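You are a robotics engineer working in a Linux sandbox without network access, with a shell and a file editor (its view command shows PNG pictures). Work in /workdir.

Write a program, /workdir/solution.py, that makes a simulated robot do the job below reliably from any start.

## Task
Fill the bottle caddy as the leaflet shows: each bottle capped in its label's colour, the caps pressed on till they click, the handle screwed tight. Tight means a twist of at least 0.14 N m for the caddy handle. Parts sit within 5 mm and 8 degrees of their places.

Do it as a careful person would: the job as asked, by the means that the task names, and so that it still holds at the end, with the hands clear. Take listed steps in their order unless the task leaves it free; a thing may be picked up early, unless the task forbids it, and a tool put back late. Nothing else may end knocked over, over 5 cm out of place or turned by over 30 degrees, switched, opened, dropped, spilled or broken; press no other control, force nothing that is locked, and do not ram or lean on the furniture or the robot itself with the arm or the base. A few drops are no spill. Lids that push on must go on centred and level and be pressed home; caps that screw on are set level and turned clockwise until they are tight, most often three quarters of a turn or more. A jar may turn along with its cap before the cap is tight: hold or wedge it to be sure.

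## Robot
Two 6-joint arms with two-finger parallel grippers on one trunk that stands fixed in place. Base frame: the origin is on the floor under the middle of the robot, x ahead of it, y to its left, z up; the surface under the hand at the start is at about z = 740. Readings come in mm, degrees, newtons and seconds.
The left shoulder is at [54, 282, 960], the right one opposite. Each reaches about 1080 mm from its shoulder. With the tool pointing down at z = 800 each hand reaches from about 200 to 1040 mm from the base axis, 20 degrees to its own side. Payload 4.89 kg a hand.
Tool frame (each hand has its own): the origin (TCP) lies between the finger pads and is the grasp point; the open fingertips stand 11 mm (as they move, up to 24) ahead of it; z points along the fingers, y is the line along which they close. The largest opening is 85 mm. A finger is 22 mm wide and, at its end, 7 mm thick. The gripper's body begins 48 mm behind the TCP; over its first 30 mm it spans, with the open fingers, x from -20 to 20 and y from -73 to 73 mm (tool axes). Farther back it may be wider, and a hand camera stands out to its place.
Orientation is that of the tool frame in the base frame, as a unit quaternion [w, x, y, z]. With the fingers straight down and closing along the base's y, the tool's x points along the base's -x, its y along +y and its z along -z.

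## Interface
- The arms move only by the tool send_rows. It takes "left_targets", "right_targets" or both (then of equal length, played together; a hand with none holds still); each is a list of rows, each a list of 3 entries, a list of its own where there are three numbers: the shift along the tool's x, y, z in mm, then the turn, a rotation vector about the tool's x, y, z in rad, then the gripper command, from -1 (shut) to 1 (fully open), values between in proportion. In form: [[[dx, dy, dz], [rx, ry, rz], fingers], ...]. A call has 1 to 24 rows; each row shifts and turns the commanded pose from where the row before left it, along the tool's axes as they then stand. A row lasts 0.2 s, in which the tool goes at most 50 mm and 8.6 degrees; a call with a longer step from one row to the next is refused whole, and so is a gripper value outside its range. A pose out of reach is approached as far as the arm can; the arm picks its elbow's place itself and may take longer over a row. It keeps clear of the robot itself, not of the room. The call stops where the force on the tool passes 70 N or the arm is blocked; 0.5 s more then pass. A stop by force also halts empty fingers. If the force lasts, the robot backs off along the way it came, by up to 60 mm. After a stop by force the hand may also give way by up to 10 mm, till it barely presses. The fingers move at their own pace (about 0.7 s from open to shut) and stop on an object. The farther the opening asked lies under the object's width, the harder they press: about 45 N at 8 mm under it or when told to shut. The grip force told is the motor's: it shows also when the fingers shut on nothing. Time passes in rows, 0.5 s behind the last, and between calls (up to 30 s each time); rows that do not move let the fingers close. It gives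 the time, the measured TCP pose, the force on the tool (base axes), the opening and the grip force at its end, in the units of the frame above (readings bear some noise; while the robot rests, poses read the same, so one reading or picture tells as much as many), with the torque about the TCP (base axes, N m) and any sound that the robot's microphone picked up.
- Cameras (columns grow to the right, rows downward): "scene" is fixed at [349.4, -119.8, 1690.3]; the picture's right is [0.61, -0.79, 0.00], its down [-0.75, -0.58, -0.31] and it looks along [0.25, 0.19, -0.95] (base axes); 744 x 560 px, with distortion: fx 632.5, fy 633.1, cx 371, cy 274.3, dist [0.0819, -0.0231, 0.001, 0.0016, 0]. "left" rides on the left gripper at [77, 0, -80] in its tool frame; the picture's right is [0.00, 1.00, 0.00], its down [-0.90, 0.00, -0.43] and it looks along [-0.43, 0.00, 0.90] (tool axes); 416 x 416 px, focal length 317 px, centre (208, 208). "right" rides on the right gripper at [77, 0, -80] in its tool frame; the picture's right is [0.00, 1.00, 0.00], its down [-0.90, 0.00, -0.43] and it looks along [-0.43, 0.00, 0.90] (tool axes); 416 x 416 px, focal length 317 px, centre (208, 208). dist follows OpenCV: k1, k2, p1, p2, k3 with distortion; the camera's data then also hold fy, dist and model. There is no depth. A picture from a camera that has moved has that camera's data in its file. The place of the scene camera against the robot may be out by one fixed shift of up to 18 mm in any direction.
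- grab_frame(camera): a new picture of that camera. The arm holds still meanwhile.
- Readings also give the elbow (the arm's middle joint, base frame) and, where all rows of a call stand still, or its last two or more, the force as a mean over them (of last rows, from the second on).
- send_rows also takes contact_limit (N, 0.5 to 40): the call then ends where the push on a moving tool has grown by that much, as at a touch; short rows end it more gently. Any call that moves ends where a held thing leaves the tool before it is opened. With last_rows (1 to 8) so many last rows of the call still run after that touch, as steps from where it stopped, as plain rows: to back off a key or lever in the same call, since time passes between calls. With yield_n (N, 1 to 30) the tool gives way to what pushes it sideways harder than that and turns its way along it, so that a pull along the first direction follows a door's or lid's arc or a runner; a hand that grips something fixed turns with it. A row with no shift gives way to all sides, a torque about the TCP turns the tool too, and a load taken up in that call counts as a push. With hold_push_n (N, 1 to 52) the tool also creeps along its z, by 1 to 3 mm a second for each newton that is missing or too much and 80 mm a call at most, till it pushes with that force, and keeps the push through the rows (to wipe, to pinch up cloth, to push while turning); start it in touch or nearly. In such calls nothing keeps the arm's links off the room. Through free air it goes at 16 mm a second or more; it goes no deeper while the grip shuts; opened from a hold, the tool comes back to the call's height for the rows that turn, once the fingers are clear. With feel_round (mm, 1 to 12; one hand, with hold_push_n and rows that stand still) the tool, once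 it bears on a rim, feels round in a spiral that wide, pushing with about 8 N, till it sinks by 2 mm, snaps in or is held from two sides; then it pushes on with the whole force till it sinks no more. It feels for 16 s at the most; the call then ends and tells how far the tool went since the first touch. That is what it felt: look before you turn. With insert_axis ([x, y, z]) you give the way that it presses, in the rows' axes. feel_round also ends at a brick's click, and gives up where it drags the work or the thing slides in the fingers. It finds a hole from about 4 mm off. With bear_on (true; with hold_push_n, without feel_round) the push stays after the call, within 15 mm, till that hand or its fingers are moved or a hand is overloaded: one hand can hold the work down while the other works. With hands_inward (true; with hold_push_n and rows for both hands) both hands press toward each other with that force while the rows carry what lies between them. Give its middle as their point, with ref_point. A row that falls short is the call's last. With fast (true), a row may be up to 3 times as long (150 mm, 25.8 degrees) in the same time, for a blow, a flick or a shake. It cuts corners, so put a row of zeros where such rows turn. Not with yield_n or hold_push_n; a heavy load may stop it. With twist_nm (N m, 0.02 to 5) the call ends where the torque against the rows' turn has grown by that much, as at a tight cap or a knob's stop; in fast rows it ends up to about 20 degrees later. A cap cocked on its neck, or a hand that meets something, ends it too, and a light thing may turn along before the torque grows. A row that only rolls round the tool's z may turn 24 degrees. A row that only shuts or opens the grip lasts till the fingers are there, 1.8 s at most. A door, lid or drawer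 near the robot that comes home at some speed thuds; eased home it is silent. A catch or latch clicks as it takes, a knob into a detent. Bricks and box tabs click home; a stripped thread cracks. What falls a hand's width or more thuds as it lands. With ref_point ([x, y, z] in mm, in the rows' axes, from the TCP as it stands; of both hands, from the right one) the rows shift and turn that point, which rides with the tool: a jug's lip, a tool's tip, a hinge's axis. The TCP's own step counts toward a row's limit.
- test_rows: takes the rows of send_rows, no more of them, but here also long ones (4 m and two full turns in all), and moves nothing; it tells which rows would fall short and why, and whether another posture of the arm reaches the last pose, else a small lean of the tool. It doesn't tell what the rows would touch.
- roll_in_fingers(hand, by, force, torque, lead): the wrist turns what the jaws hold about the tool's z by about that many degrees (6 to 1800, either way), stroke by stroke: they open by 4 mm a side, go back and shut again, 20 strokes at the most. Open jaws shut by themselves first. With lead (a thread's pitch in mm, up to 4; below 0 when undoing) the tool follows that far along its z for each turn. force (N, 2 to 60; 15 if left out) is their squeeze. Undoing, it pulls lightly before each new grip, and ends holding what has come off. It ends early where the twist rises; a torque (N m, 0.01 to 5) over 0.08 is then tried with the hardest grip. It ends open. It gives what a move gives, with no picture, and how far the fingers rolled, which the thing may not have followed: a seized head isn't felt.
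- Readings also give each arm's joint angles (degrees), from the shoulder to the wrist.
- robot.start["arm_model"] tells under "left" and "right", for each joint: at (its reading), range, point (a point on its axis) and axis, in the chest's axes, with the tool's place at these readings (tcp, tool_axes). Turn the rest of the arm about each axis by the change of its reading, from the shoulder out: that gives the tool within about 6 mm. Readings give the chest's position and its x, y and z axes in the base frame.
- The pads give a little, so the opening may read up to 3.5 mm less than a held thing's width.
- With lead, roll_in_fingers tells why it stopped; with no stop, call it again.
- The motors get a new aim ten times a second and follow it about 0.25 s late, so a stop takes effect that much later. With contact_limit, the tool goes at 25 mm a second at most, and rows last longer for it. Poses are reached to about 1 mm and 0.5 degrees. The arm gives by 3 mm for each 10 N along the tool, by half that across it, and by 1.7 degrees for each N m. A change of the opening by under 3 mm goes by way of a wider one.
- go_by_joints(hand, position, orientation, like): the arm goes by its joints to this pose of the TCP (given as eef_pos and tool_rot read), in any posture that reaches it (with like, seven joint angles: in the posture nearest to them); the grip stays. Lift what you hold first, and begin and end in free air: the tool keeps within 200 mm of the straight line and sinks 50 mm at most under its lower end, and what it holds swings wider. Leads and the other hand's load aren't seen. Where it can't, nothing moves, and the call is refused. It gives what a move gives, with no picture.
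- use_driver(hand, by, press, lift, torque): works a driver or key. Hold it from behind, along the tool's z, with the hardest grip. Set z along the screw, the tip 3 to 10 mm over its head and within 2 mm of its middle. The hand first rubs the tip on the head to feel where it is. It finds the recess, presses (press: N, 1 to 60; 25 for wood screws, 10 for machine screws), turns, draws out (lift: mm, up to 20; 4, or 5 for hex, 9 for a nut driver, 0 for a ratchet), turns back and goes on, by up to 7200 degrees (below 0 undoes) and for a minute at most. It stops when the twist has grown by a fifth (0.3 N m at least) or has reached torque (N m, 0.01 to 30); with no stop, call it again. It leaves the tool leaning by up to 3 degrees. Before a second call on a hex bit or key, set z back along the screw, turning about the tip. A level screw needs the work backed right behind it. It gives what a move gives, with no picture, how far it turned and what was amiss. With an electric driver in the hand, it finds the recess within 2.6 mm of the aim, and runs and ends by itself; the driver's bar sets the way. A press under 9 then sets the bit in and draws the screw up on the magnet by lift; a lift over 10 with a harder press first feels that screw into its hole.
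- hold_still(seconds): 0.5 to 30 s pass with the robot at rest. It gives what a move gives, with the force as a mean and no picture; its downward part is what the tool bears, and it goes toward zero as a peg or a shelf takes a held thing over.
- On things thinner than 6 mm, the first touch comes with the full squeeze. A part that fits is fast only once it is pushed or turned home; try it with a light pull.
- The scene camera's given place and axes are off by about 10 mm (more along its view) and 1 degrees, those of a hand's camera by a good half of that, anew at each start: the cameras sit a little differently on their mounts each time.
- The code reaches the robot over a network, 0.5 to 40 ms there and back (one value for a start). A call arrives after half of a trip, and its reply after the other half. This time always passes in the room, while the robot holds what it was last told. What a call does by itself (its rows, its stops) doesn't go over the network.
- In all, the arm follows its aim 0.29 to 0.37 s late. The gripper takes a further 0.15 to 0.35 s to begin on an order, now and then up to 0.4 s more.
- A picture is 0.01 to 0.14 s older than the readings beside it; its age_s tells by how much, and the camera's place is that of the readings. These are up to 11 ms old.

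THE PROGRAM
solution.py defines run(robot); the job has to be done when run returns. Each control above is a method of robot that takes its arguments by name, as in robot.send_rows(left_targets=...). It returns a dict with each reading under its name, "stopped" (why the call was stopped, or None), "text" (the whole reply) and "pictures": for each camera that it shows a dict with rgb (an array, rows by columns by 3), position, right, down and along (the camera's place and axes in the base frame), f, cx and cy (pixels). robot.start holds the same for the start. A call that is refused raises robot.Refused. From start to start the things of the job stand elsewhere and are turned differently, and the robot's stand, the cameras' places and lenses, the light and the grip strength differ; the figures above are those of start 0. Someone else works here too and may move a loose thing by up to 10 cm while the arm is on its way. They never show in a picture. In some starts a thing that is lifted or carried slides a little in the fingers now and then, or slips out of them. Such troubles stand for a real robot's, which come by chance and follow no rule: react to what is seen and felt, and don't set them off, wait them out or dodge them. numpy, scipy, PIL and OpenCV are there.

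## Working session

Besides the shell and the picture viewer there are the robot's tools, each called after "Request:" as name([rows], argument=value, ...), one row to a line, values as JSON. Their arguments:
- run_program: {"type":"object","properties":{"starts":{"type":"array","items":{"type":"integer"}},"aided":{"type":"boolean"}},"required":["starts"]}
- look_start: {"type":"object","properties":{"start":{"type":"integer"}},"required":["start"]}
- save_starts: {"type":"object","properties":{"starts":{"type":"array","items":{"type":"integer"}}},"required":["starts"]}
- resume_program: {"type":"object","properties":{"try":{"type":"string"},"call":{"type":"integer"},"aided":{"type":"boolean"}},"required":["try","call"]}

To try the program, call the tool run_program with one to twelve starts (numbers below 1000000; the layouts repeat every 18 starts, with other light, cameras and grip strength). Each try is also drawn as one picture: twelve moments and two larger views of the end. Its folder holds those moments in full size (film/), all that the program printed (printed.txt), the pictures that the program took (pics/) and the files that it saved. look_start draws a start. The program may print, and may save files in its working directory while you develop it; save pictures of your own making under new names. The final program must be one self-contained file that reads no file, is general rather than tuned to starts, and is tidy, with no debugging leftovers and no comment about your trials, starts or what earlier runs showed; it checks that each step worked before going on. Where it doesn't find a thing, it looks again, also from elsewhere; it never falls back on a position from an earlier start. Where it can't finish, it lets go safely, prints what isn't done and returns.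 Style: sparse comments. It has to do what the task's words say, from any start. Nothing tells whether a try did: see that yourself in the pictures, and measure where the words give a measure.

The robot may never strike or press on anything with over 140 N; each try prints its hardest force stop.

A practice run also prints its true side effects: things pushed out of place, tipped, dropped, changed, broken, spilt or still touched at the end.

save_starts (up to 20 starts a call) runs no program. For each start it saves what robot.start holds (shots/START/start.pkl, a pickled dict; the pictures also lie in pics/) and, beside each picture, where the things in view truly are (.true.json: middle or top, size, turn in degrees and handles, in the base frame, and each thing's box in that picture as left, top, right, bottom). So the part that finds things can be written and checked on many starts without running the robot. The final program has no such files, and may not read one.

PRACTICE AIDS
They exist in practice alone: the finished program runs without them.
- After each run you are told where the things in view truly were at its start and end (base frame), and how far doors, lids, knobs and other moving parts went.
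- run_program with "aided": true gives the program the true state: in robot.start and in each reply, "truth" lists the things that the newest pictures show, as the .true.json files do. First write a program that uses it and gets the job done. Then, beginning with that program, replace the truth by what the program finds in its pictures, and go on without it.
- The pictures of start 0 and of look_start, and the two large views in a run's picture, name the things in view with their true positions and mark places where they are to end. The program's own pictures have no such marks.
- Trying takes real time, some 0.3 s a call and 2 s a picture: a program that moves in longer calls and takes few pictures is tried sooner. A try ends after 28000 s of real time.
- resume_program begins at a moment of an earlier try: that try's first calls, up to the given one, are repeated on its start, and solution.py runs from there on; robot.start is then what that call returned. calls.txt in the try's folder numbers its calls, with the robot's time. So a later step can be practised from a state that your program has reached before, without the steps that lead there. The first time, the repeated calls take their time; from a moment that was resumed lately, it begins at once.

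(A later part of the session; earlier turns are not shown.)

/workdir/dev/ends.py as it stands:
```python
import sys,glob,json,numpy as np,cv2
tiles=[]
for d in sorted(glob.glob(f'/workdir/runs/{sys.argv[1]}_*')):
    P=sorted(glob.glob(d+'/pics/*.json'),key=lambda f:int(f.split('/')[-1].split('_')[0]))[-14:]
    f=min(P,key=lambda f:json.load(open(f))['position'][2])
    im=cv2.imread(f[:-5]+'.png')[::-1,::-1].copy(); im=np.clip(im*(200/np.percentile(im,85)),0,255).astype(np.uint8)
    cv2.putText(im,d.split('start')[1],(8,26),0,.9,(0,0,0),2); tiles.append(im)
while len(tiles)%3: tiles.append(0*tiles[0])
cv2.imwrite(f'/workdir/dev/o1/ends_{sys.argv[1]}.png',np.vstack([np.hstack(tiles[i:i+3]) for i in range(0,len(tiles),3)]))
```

View /workdir/dev/o1/ends_026.png

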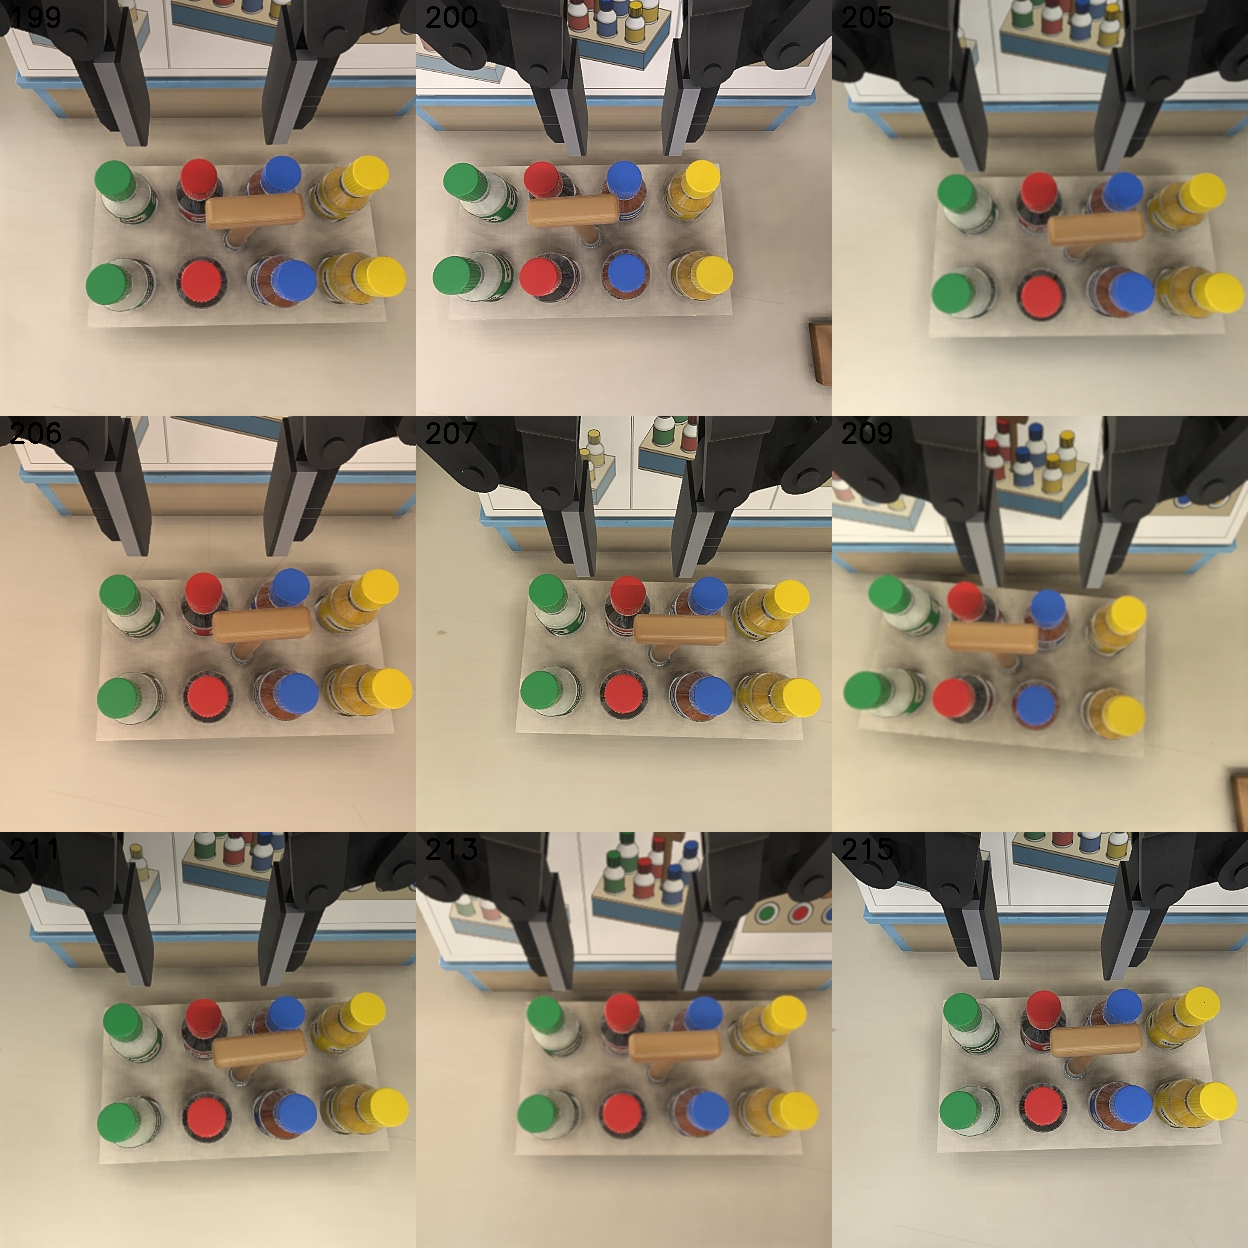

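Request:
run_program(starts=[216,219,220,221,222,226,228,230,232])

```text
start 216: the program ran to its end; ended at 848 s after 533 calls; force stops 0; side effects: none; picture: runs/027_start216/film.png
truly, at the start (base frame, mm): bottle caddy middle [680.0, -6.0, 775.0], turned -93.0 degrees; small vinegar bottle middle [634.0, 174.0, 801.0], turned 166.0 degrees; small vinegar bottle middle [700.0, -313.0, 801.0], turned 92.0 degrees; small soy sauce bottle middle [605.0, -210.0, 801.0], turned 110.0 degrees; small soy sauce bottle middle [589.0, 278.0, 801.0], turned -104.0 degrees; small fish sauce bottle middle [669.0, 259.0, 801.0], turned 99.0 degrees; small fish sauce bottle middle [391.0, -52.0, 801.0], turned 166.0 degrees; small cooking oil bottle middle [408.0, 55.0, 801.0], turned 58.0 degrees; small cooking oil bottle middle [702.0, -204.0, 801.0], turned -124.0 degrees; bottle cap middle [496.0, 283.0, 749.0], turned -119.0 degrees; bottle cap middle [529.0, -105.0, 749.0], turned 157.0 degrees; bottle cap middle [516.0, 128.0, 749.0], turned 172.0 degrees; bottle cap middle [537.0, 11.0, 749.0], turned 9.0 degrees; bottle cap middle [495.0, -163.0, 749.0], turned -73.0 degrees; bottle cap middle [558.0, 211.0, 749.0], turned 161.0 degrees; bottle cap middle [508.0, -55.0, 749.0], turned -95.0 degrees
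truly, at the end (base frame, mm): bottle caddy middle [680.0, -6.0, 775.0], turned -93.0 degrees; small vinegar bottle middle [646.0, 92.0, 809.0], turned 166.0 degrees; small vinegar bottle middle [724.0, 88.0, 809.0], turned 95.0 degrees; small soy sauce bottle middle [645.0, 28.0, 809.0], turned 110.0 degrees; small soy sauce bottle middle [720.0, 26.0, 809.0], turned -104.0 degrees; small fish sauce bottle middle [717.0, -38.0, 809.0], turned 99.0 degrees; small fish sauce bottle middle [640.0, -34.0, 809.0], turned 165.0 degrees; small cooking oil bottle middle [637.0, -100.0, 809.0], turned 58.0 degrees; small cooking oil bottle middle [713.0, -103.0, 809.0], turned -123.0 degrees; bottle cap middle [724.0, 88.0, 863.0], turned -60.0 degrees; bottle cap middle [646.0, 92.0, 863.0], turned -176.0 degrees; bottle cap middle [720.0, 26.0, 863.0], turned 172.0 degrees; bottle cap middle [645.0, 28.0, 863.0], turned 9.0 degrees; bottle cap middle [640.0, -34.0, 863.0], turned -73.0 degrees; bottle cap middle [717.0, -38.0, 863.0], turned 166.0 degrees; bottle cap middle [637.0, -100.0, 863.0], turned -95.0 degrees
Looking again: the blue cap is no longer where it was.
The caddy is filled, capped and has its handle.

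start 219: the program ran to its end; ended at 801 s after 529 calls; force stops 0; side effects: none; picture: runs/027_start219/film.png
truly, at the start (base frame, mm): bottle caddy middle [622.0, 74.0, 775.0], turned -91.0 degrees; small vinegar bottle middle [568.0, 395.0, 801.0], turned 83.0 degrees; small vinegar bottle middle [781.0, -242.0, 801.0], turned -86.0 degrees; small soy sauce bottle middle [698.0, -110.0, 801.0], turned -27.0 degrees; small soy sauce bottle middle [645.0, 345.0, 801.0], turned 118.0 degrees; small fish sauce bottle middle [650.0, 265.0, 801.0], turned 28.0 degrees; small fish sauce bottle middle [354.0, -55.0, 801.0], turned 61.0 degrees; small cooking oil bottle middle [576.0, 298.0, 801.0], turned 79.0 degrees; small cooking oil bottle middle [451.0, -59.0, 801.0], turned -65.0 degrees; bottle cap middle [398.0, -189.0, 749.0], turned -137.0 degrees; bottle cap middle [470.0, 316.0, 749.0], turned -143.0 degrees; bottle cap middle [315.0, 74.0, 749.0], turned -4.0 degrees; bottle cap middle [402.0, 220.0, 749.0], turned 163.0 degrees; bottle cap middle [686.0, -197.0, 749.0], turned 169.0 degrees; bottle cap middle [496.0, 141.0, 749.0], turned 155.0 degrees; bottle cap middle [391.0, 150.0, 749.0], turned -163.0 degrees
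truly, at the end (base frame, mm): bottle caddy middle [623.0, 74.0, 775.0], turned -91.0 degrees; small vinegar bottle middle [662.0, 170.0, 809.0], turned 84.0 degrees; small vinegar bottle middle [586.0, 172.0, 809.0], turned -87.0 degrees; small soy sauce bottle middle [585.0, 107.0, 809.0], turned -27.0 degrees; small soy sauce bottle middle [660.0, 105.0, 809.0], turned 118.0 degrees; small fish sauce bottle middle [660.0, 41.0, 809.0], turned 28.0 degrees; small fish sauce bottle middle [582.0, 43.0, 809.0], turned 62.0 degrees; small cooking oil bottle middle [658.0, -21.0, 809.0], turned 78.0 degrees; small cooking oil bottle middle [581.0, -21.0, 809.0], turned -64.0 degrees; bottle cap middle [586.0, 172.0, 863.0], turned -140.0 degrees; bottle cap middle [662.0, 170.0, 863.0], turned -144.0 degrees; bottle cap middle [585.0, 107.0, 863.0], turned -4.0 degrees; bottle cap middle [660.0, 105.0, 863.0], turned 164.0 degrees; bottle cap middle [582.0, 43.0, 863.0], turned 143.0 degrees; bottle cap middle [660.0, 41.0, 863.0], turned 153.0 degrees; bottle cap middle [658.0, -21.0, 863.0], turned -163.0 degrees
The caddy is filled, capped and has its handle.

start 220: the program ran to its end; ended at 785 s after 535 calls; force stops 0; side effects: none; picture: runs/027_start220/film.png
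truly, at the start (base frame, mm): bottle caddy middle [737.0, 10.0, 775.0], turned -87.0 degrees; small vinegar bottle middle [591.0, 104.0, 801.0], turned -38.0 degrees; small vinegar bottle middle [381.0, -134.0, 801.0], turned 44.0 degrees; small soy sauce bottle middle [756.0, -204.0, 801.0], turned -17.0 degrees; small soy sauce bottle middle [785.0, 255.0, 801.0], turned 135.0 degrees; small fish sauce bottle middle [637.0, 187.0, 801.0], turned 94.0 degrees; small fish sauce bottle middle [672.0, -199.0, 801.0], turned 20.0 degrees; small cooking oil bottle middle [480.0, 172.0, 801.0], turned 174.0 degrees; small cooking oil bottle middle [858.0, -288.0, 801.0], turned -39.0 degrees; bottle cap middle [535.0, -93.0, 749.0], turned 44.0 degrees; bottle cap middle [417.0, 131.0, 749.0], turned 141.0 degrees; bottle cap middle [854.0, 338.0, 749.0], turned -90.0 degrees; bottle cap middle [591.0, -29.0, 749.0], turned -66.0 degrees; bottle cap middle [494.0, 104.0, 749.0], turned 72.0 degrees; bottle cap middle [540.0, 29.0, 749.0], turned -49.0 degrees; bottle cap middle [501.0, 319.0, 749.0], turned 75.0 degrees
truly, at the end (base frame, mm): bottle caddy middle [737.0, 10.0, 775.0], turned -87.0 degrees; small vinegar bottle middle [770.0, 107.0, 809.0], turned -37.0 degrees; small vinegar bottle middle [696.0, 105.0, 809.0], turned 44.0 degrees; small soy sauce bottle middle [696.0, 40.0, 809.0], turned -17.0 degrees; small soy sauce bottle middle [775.0, 42.0, 809.0], turned 135.0 degrees; small fish sauce bottle middle [702.0, -25.0, 809.0], turned 94.0 degrees; small fish sauce bottle middle [777.0, -20.0, 809.0], turned 20.0 degrees; small cooking oil bottle middle [704.0, -89.0, 809.0], turned 175.0 degrees; small cooking oil bottle middle [781.0,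 -84.0, 809.0], turned -40.0 degrees; bottle cap middle [696.0, 105.0, 863.0], turned 43.0 degrees; bottle cap middle [770.0, 107.0, 863.0], turned 141.0 degrees; bottle cap middle [775.0, 42.0, 863.0], turned -60.0 degrees; bottle cap middle [696.0, 40.0, 863.0], turned -66.0 degrees; bottle cap middle [777.0, -20.0, 863.0], turned 72.0 degrees; bottle cap middle [702.0, -25.0, 863.0], turned -49.0 degrees; bottle cap middle [781.0, -84.0, 863.0], turned 119.0 degrees
The caddy is filled, capped and has its handle.

start 221: the program ran to its end; ended at 1062 s after 689 calls; force stops 0; side effects: none; picture: runs/027_start221/film.png
truly, at the start (base frame, mm): bottle caddy middle [706.0, -73.0, 775.0], turned -79.0 degrees; small vinegar bottle middle [800.0, 228.0, 801.0], turned 136.0 degrees; small vinegar bottle middle [677.0, -344.0, 801.0], turned 0.0 degrees; small soy sauce bottle middle [550.0, -243.0, 801.0], turned 133.0 degrees; small soy sauce bottle middle [524.0, 36.0, 801.0], turned -97.0 degrees; small fish sauce bottle middle [570.0, 200.0, 801.0], turned 3.0 degrees; small fish sauce bottle middle [734.0, -273.0, 801.0], turned 35.0 degrees; small cooking oil bottle middle [704.0, 184.0, 801.0], turned 85.0 degrees; small cooking oil bottle middle [780.0, -353.0, 801.0], turned -15.0 degrees; bottle cap middle [567.0, 136.0, 749.0], turned -14.0 degrees; bottle cap middle [801.0, 141.0, 749.0], turned -126.0 degrees; bottle cap middle [503.0, 197.0, 749.0], turned -147.0 degrees; bottle cap middle [545.0, -109.0, 749.0], turned -150.0 degrees; bottle cap middle [883.0, -357.0, 749.0], turned 159.0 degrees; bottle cap middle [628.0, 147.0, 749.0], turned 35.0 degrees; bottle cap middle [497.0, -304.0, 749.0], turned 10.0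 degrees
truly, at the end (base frame, mm): bottle caddy middle [706.0, -73.0, 775.0], turned -79.0 degrees; small vinegar bottle middle [651.0, 15.0, 809.0], turned 136.0 degrees; small vinegar bottle middle [724.0, 28.0, 809.0], turned 1.0 degrees; small soy sauce bottle middle [739.0, -33.0, 809.0], turned 133.0 degrees; small soy sauce bottle middle [663.0, -49.0, 809.0], turned -97.0 degrees; small fish sauce bottle middle [675.0, -111.0, 809.0], turned 3.0 degrees; small fish sauce bottle middle [750.0, -96.0, 809.0], turned 35.0 degrees; small cooking oil bottle middle [762.0, -161.0, 809.0], turned 85.0 degrees; small cooking oil bottle middle [686.0, -174.0, 809.0], turned -117.0 degrees; bottle cap middle [651.0, 15.0, 863.0], turned -13.0 degrees; bottle cap middle [724.0, 28.0, 863.0], turned -136.0 degrees; bottle cap middle [739.0, -33.0, 863.0], turned -147.0 degrees; bottle cap middle [663.0, -49.0, 863.0], turned 136.0 degrees; bottle cap middle [675.0, -111.0, 863.0], turned 78.0 degrees; bottle cap middle [750.0, -96.0, 863.0], turned 35.0 degrees; bottle cap middle [762.0, -161.0, 863.0], turned 10.0 degrees
Looking again: the yellow bottle slipped out of the fingers.
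Looking again: the green cap is no longer where it was.
The caddy is filled, capped and has its handle.

start 222: the program ran to its end; ended at 783 s after 533 calls; force stops 0; side effects: none; picture: runs/027_start222/film.png
truly, at the start (base frame, mm): bottle caddy middle [741.0, 86.0, 775.0], turned -98.0 degrees; small vinegar bottle middle [881.0, 383.0, 801.0], turned 52.0 degrees; small vinegar bottle middle [676.0, -202.0, 801.0], turned 151.0 degrees; small soy sauce bottle middle [806.0, -103.0, 801.0], turned 45.0 degrees; small soy sauce bottle middle [574.0, 109.0, 801.0], turned 1.0 degrees; small fish sauce bottle middle [701.0, 350.0, 801.0], turned 155.0 degrees; small fish sauce bottle middle [712.0, -118.0, 801.0], turned 16.0 degrees; small cooking oil bottle middle [495.0, 362.0, 801.0], turned -163.0 degrees; small cooking oil bottle middle [860.0, -200.0, 801.0], turned -48.0 degrees; bottle cap middle [604.0, 205.0, 749.0], turned 174.0 degrees; bottle cap middle [428.0, 127.0, 749.0], turned -2.0 degrees; bottle cap middle [471.0, 262.0, 749.0], turned 79.0 degrees; bottle cap middle [570.0, -79.0, 749.0], turned 163.0 degrees; bottle cap middle [531.0, -27.0, 749.0], turned 162.0 degrees; bottle cap middle [538.0, 230.0, 749.0], turned 149.0 degrees; bottle cap middle [562.0, 38.0, 749.0], turned 124.0 degrees
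truly, at the end (base frame, mm): bottle caddy middle [741.0, 86.0, 775.0], turned -98.0 degrees; small vinegar bottle middle [791.0, 176.0, 809.0], turned 52.0 degrees; small vinegar bottle middle [717.0, 187.0, 809.0], turned 151.0 degrees; small soy sauce bottle middle [707.0, 124.0, 809.0], turned 45.0 degrees; small soy sauce bottle middle [783.0, 112.0, 809.0], turned 0.0 degrees; small fish sauce bottle middle [774.0, 50.0, 809.0], turned 154.0 degrees; small fish sauce bottle middle [698.0, 60.0, 809.0], turned 15.0 degrees; small cooking oil bottle middle [765.0, -15.0, 809.0], turned -163.0 degrees; small cooking oil bottle middle [690.0, -3.0, 809.0], turned -47.0 degrees; bottle cap middle [791.0, 176.0, 863.0], turned 173.0 degrees; bottle cap middle [717.0, 187.0, 863.0], turned -1.0 degrees; bottle cap middle [783.0, 112.0, 863.0], turned 78.0 degrees; bottle cap middle [707.0, 124.0, 863.0], turned 163.0 degrees; bottle cap middle [698.0, 60.0, 863.0], turned 162.0 degrees; bottle cap middle [774.0, 50.0, 863.0], turned 148.0 degrees; bottle cap middle [690.0, -3.0, 863.0], turned 124.0 degrees
The caddy is filled, capped and has its handle.

start 226: the program ran to its end; ended at 837 s after 545 calls; force stops 0; side effects: none; picture: runs/027_start226/film.png
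truly, at the start (base frame, mm): bottle caddy middle [624.0, 71.0, 775.0], turned -93.0 degrees; small vinegar bottle middle [493.0, 228.0, 801.0], turned 137.0 degrees; small vinegar bottle middle [593.0, -192.0, 801.0], turned -137.0 degrees; small soy sauce bottle middle [681.0, -129.0, 801.0], turned -12.0 degrees; small soy sauce bottle middle [641.0, 296.0, 801.0], turned 88.0 degrees; small fish sauce bottle middle [514.0, 360.0, 801.0], turned -106.0 degrees; small fish sauce bottle middle [491.0, -18.0, 801.0], turned 41.0 degrees; small cooking oil bottle middle [707.0, 292.0, 801.0], turned -164.0 degrees; small cooking oil bottle middle [755.0, -229.0, 801.0], turned -129.0 degrees; bottle cap middle [469.0, 90.0, 749.0], turned 155.0 degrees; bottle cap middle [698.0, 373.0, 749.0], turned 41.0 degrees; bottle cap middle [368.0, 21.0, 749.0], turned 78.0 degrees; bottle cap middle [529.0, -109.0, 749.0], turned 108.0 degrees; bottle cap middle [388.0, 95.0, 749.0], turned -102.0 degrees; bottle cap middle [342.0, 238.0, 749.0], turned -13.0 degrees; bottle cap middle [475.0, 157.0, 749.0], turned 165.0 degrees
truly, at the end (base frame, mm): bottle caddy middle [624.0, 71.0, 775.0], turned -93.0 degrees; small vinegar bottle middle [666.0, 164.0, 809.0], turned 137.0 degrees; small vinegar bottle middle [591.0, 167.0, 809.0], turned -138.0 degrees; small soy sauce bottle middle [588.0, 105.0, 809.0], turned -12.0 degrees; small soy sauce bottle middle [663.0, 100.0, 809.0], turned 88.0 degrees; small fish sauce bottle middle [660.0, 36.0, 809.0], turned -105.0 degrees; small fish sauce bottle middle [583.0, 40.0, 809.0], turned 42.0 degrees; small cooking oil bottle middle [656.0, -26.0, 809.0], turned -164.0 degrees; small cooking oil bottle middle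 [579.0, -23.0, 809.0], turned -129.0 degrees; bottle cap middle [591.0, 167.0, 863.0], turned 155.0 degrees; bottle cap middle [666.0, 164.0, 863.0], turned 86.0 degrees; bottle cap middle [663.0, 100.0, 863.0], turned 81.0 degrees; bottle cap middle [588.0, 105.0, 863.0], turned 78.0 degrees; bottle cap middle [583.0, 40.0, 863.0], turned -102.0 degrees; bottle cap middle [660.0, 36.0, 863.0], turned -12.0 degrees; bottle cap middle [579.0, -23.0, 863.0], turned 166.0 degrees
Looking again: the red cap is no longer where it was.
The caddy is filled, capped and has its handle.

start 228: the program ran to its end; ended at 807 s after 538 calls; force stops 0; side effects: none; picture: runs/027_start228/film.png
truly, at the start (base frame, mm): bottle caddy middle [710.0, 120.0, 775.0], turned -90.0 degrees; small vinegar bottle middle [611.0, 354.0, 801.0], turned 99.0 degrees; small vinegar bottle middle [770.0, -59.0, 801.0], turned 4.0 degrees; small soy sauce bottle middle [698.0, -88.0, 801.0], turned 68.0 degrees; small soy sauce bottle middle [803.0, 332.0, 801.0], turned 129.0 degrees; small fish sauce bottle middle [879.0, 408.0, 801.0], turned 46.0 degrees; small fish sauce bottle middle [428.0, -79.0, 801.0], turned -159.0 degrees; small cooking oil bottle middle [445.0, 307.0, 801.0], turned 21.0 degrees; small cooking oil bottle middle [833.0, -157.0, 801.0], turned -95.0 degrees; bottle cap middle [833.0, 102.0, 749.0], turned -50.0 degrees; bottle cap middle [506.0, 426.0, 749.0], turned 130.0 degrees; bottle cap middle [523.0, -60.0, 749.0], turned -152.0 degrees; bottle cap middle [542.0, 237.0, 749.0], turned -148.0 degrees; bottle cap middle [536.0, -136.0, 749.0], turned 176.0 degrees; bottle cap middle [548.0, 150.0, 749.0], turned -4.0 degrees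; bottle cap middle [568.0, 5.0, 749.0], turned -71.0 degrees
truly, at the end (base frame, mm): bottle caddy middle [710.0, 120.0, 775.0], turned -90.0 degrees; small vinegar bottle middle [747.0, 215.0, 809.0], turned 98.0 degrees; small vinegar bottle middle [672.0, 216.0, 809.0], turned 4.0 degrees; small soy sauce bottle middle [671.0, 150.0, 809.0], turned 68.0 degrees; small soy sauce bottle middle [749.0, 153.0, 809.0], turned 130.0 degrees; small fish sauce bottle middle [747.0, 88.0, 809.0], turned 46.0 degrees; small fish sauce bottle middle [671.0, 87.0, 809.0], turned -159.0 degrees; small cooking oil bottle middle [749.0, 23.0, 809.0], turned 21.0 degrees; small cooking oil bottle middle [672.0, 23.0, 809.0], turned -95.0 degrees; bottle cap middle [672.0, 216.0, 863.0], turned -96.0 degrees; bottle cap middle [747.0, 215.0, 863.0], turned -171.0 degrees; bottle cap middle [671.0, 150.0, 863.0], turned -149.0 degrees; bottle cap middle [749.0, 153.0, 863.0], turned -147.0 degrees; bottle cap middle [671.0, 87.0, 863.0], turned 176.0 degrees; bottle cap middle [747.0, 88.0, 863.0], turned -3.0 degrees; bottle cap middle [672.0, 23.0, 863.0], turned -72.0 degrees
The caddy is filled, capped and has its handle.

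start 230: the program ran to its end; ended at 859 s after 563 calls; force stops 0; side effects: none; picture: runs/027_start230/film.png
truly, at the start (base frame, mm): bottle caddy middle [780.0, 23.0, 775.0], turned -86.0 degrees; small vinegar bottle middle [488.0, 116.0, 801.0], turned 124.0 degrees; small vinegar bottle middle [545.0, -145.0, 801.0], turned 148.0 degrees; small soy sauce bottle middle [956.0, -290.0, 801.0], turned -137.0 degrees; small soy sauce bottle middle [580.0, 100.0, 801.0], turned -99.0 degrees; small fish sauce bottle middle [632.0, 172.0, 801.0], turned 33.0 degrees; small fish sauce bottle middle [617.0, 24.0, 801.0], turned -14.0 degrees; small cooking oil bottle middle [839.0, 348.0, 801.0], turned 173.0 degrees; small cooking oil bottle middle [853.0, -209.0, 801.0], turned 130.0 degrees; bottle cap middle [594.0, -52.0, 749.0], turned -9.0 degrees; bottle cap middle [478.0, 297.0, 749.0], turned -180.0 degrees; bottle cap middle [656.0, -126.0, 749.0], turned -17.0 degrees; bottle cap middle [523.0, -49.0, 749.0], turned 116.0 degrees; bottle cap middle [707.0, 243.0, 749.0], turned 3.0 degrees; bottle cap middle [828.0, 206.0, 749.0], turned 35.0 degrees; bottle cap middle [601.0, 255.0, 749.0], turned 0.0 degrees
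truly, at the end (base frame, mm): bottle caddy middle [780.0, 23.0, 775.0], turned -86.0 degrees; small vinegar bottle middle [810.0, 121.0, 809.0], turned 124.0 degrees; small vinegar bottle middle [736.0, 116.0, 809.0], turned 148.0 degrees; small soy sauce bottle middle [738.0, 52.0, 809.0], turned -136.0 degrees; small soy sauce bottle middle [817.0, 57.0, 809.0], turned -99.0 degrees; small fish sauce bottle middle [821.0, -8.0, 809.0], turned 32.0 degrees; small fish sauce bottle middle [743.0, -11.0, 809.0], turned -14.0 degrees; small cooking oil bottle middle [748.0, -74.0, 809.0], turned 173.0 degrees; small cooking oil bottle middle [823.0, -71.0, 809.0], turned 130.0 degrees; bottle cap middle [736.0, 116.0, 863.0], turned -9.0 degrees; bottle cap middle [810.0, 121.0, 863.0], turned -180.0 degrees; bottle cap middle [738.0, 52.0, 863.0], turned -17.0 degrees; bottle cap middle [817.0, 57.0, 863.0], turned 116.0 degrees; bottle cap middle [821.0, -8.0, 863.0], turned 3.0 degrees; bottle cap middle [743.0, -11.0, 863.0], turned 50.0 degrees; bottle cap middle [748.0, -74.0, 863.0], turned -1.0 degrees
The caddy is filled, capped and has its handle.

start 232: the program ran to its end; ended at 1009 s after 653 calls; force stops 0; side effects: none; picture: runs/027_start232/film.png
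truly, at the start (base frame, mm): bottle caddy middle [660.0, 20.0, 775.0], turned -90.0 degrees; small vinegar bottle middle [620.0, 215.0, 801.0], turned 155.0 degrees; small vinegar bottle middle [413.0, -124.0, 801.0], turned 154.0 degrees; small soy sauce bottle middle [721.0, -200.0, 801.0], turned -23.0 degrees; small soy sauce bottle middle [499.0, 47.0, 801.0], turned -56.0 degrees; small fish sauce bottle middle [392.0, 41.0, 801.0], turned 21.0 degrees; small fish sauce bottle middle [648.0, -205.0, 801.0], turned 45.0 degrees; small cooking oil bottle middle [627.0, 315.0, 801.0], turned 161.0 degrees; small cooking oil bottle middle [824.0, -254.0, 801.0], turned 173.0 degrees; bottle cap middle [476.0, -138.0, 749.0], turned -143.0 degrees; bottle cap middle [720.0, 308.0, 749.0], turned 32.0 degrees; bottle cap middle [488.0, 285.0, 749.0], turned -158.0 degrees; bottle cap middle [626.0, -276.0, 749.0], turned -119.0 degrees; bottle cap middle [781.0, 96.0, 749.0], turned 87.0 degrees; bottle cap middle [548.0, 264.0, 749.0], turned -72.0 degrees; bottle cap middle [439.0, -39.0, 749.0], turned 20.0 degrees
truly, at the end (base frame, mm): bottle caddy middle [660.0, 20.0, 775.0], turned -90.0 degrees; small vinegar bottle middle [698.0, 115.0, 809.0], turned 155.0 degrees; small vinegar bottle middle [621.0, 116.0, 809.0], turned 154.0 degrees; small soy sauce bottle middle [699.0, 53.0, 809.0], turned -23.0 degrees; small soy sauce bottle middle [621.0, 52.0, 809.0], turned -56.0 degrees; small fish sauce bottle middle [622.0, -10.0, 809.0], turned 21.0 degrees; small fish sauce bottle middle [697.0, -13.0, 809.0], turned 45.0 degrees; small cooking oil bottle middle [621.0, -74.0, 809.0], turned 162.0 degrees; small cooking oil bottle middle [697.0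, -75.0, 809.0], turned 173.0 degrees; bottle cap middle [621.0, 116.0, 863.0], turned -144.0 degrees; bottle cap middle [698.0, 115.0, 863.0], turned 33.0 degrees; bottle cap middle [699.0, 53.0, 863.0], turned -155.0 degrees; bottle cap middle [621.0, 52.0, 863.0], turned -32.0 degrees; bottle cap middle [622.0, -10.0, 863.0], turned 86.0 degrees; bottle cap middle [697.0, -13.0, 863.0], turned -73.0 degrees; bottle cap middle [697.0, -75.0, 863.0], turned 20.0 degrees
Looking again: the handle slipped out of the fingers.
The caddy is filled, capped and has its handle.
```

```bash
cd /workdir/dev; md5sum /workdir/solution.py; wc -l /workdir/solution.py; python3 ends.py 027; ls -la o1/ends_027.png; grep -nE "open\(|pickle|imwrite|\.save\(|truth" /workdir/solution.py | head -20
```

```text
7a77d366af262426f04ad6b813793a55  /workdir/solution.py
1503 /workdir/solution.py
-rw-r--r-- 1 agent agent 2184594 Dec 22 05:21 o1/ends_027.png
```

View /workdir/dev/o1/ends_027.png

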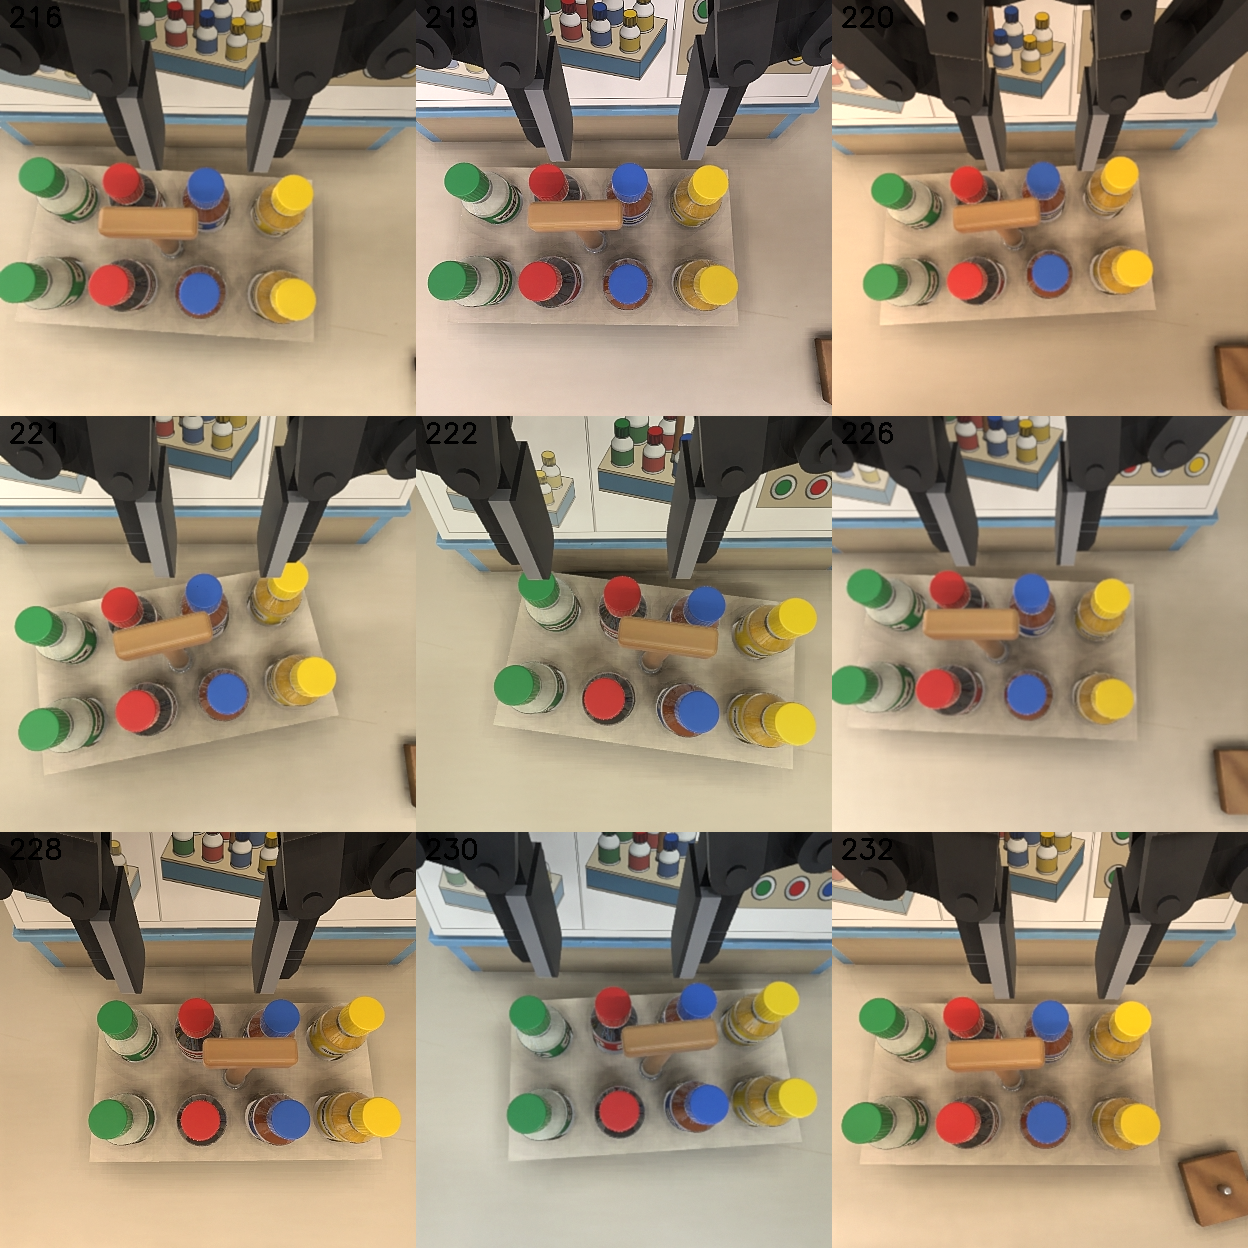

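```bash
cd /workdir/dev; cat ends.py; ls /workdir; ls -d /workdir/*/*027* 2>/dev/null | head -20
```

```text
import sys,glob,json,numpy as np,cv2
tiles=[]
for d in sorted(glob.glob(f'/workdir/runs/{sys.argv[1]}_*')):
    P=sorted(glob.glob(d+'/pics/*.json'),key=lambda f:int(f.split('/')[-1].split('_')[0]))[-14:]
    f=min(P,key=lambda f:json.load(open(f))['position'][2])
    im=cv2.imread(f[:-5]+'.png')[::-1,::-1].copy(); im=np.clip(im*(200/np.percentile(im,85)),0,255).astype(np.uint8)
    cv2.putText(im,d.split('start')[1],(8,26),0,.9,(0,0,0),2); tiles.append(im)
while len(tiles)%3: tiles.append(0*tiles[0])
cv2.imwrite(f'/workdir/dev/o1/ends_{sys.argv[1]}.png',np.vstack([np.hstack(tiles[i:i+3]) for i in range(0,len(tiles),3)]))
cal.py
dev
geo.py
mont.py
pics
probe_lib.py
runs
shots
solution.py
start0
sv.py
t.py
v
/workdir/runs/027_start216
/workdir/runs/027_start219
/workdir/runs/027_start220
/workdir/runs/027_start221
/workdir/runs/027_start222
/workdir/runs/027_start226
/workdir/runs/027_start228
/workdir/runs/027_start230
/workdir/runs/027_start232
```

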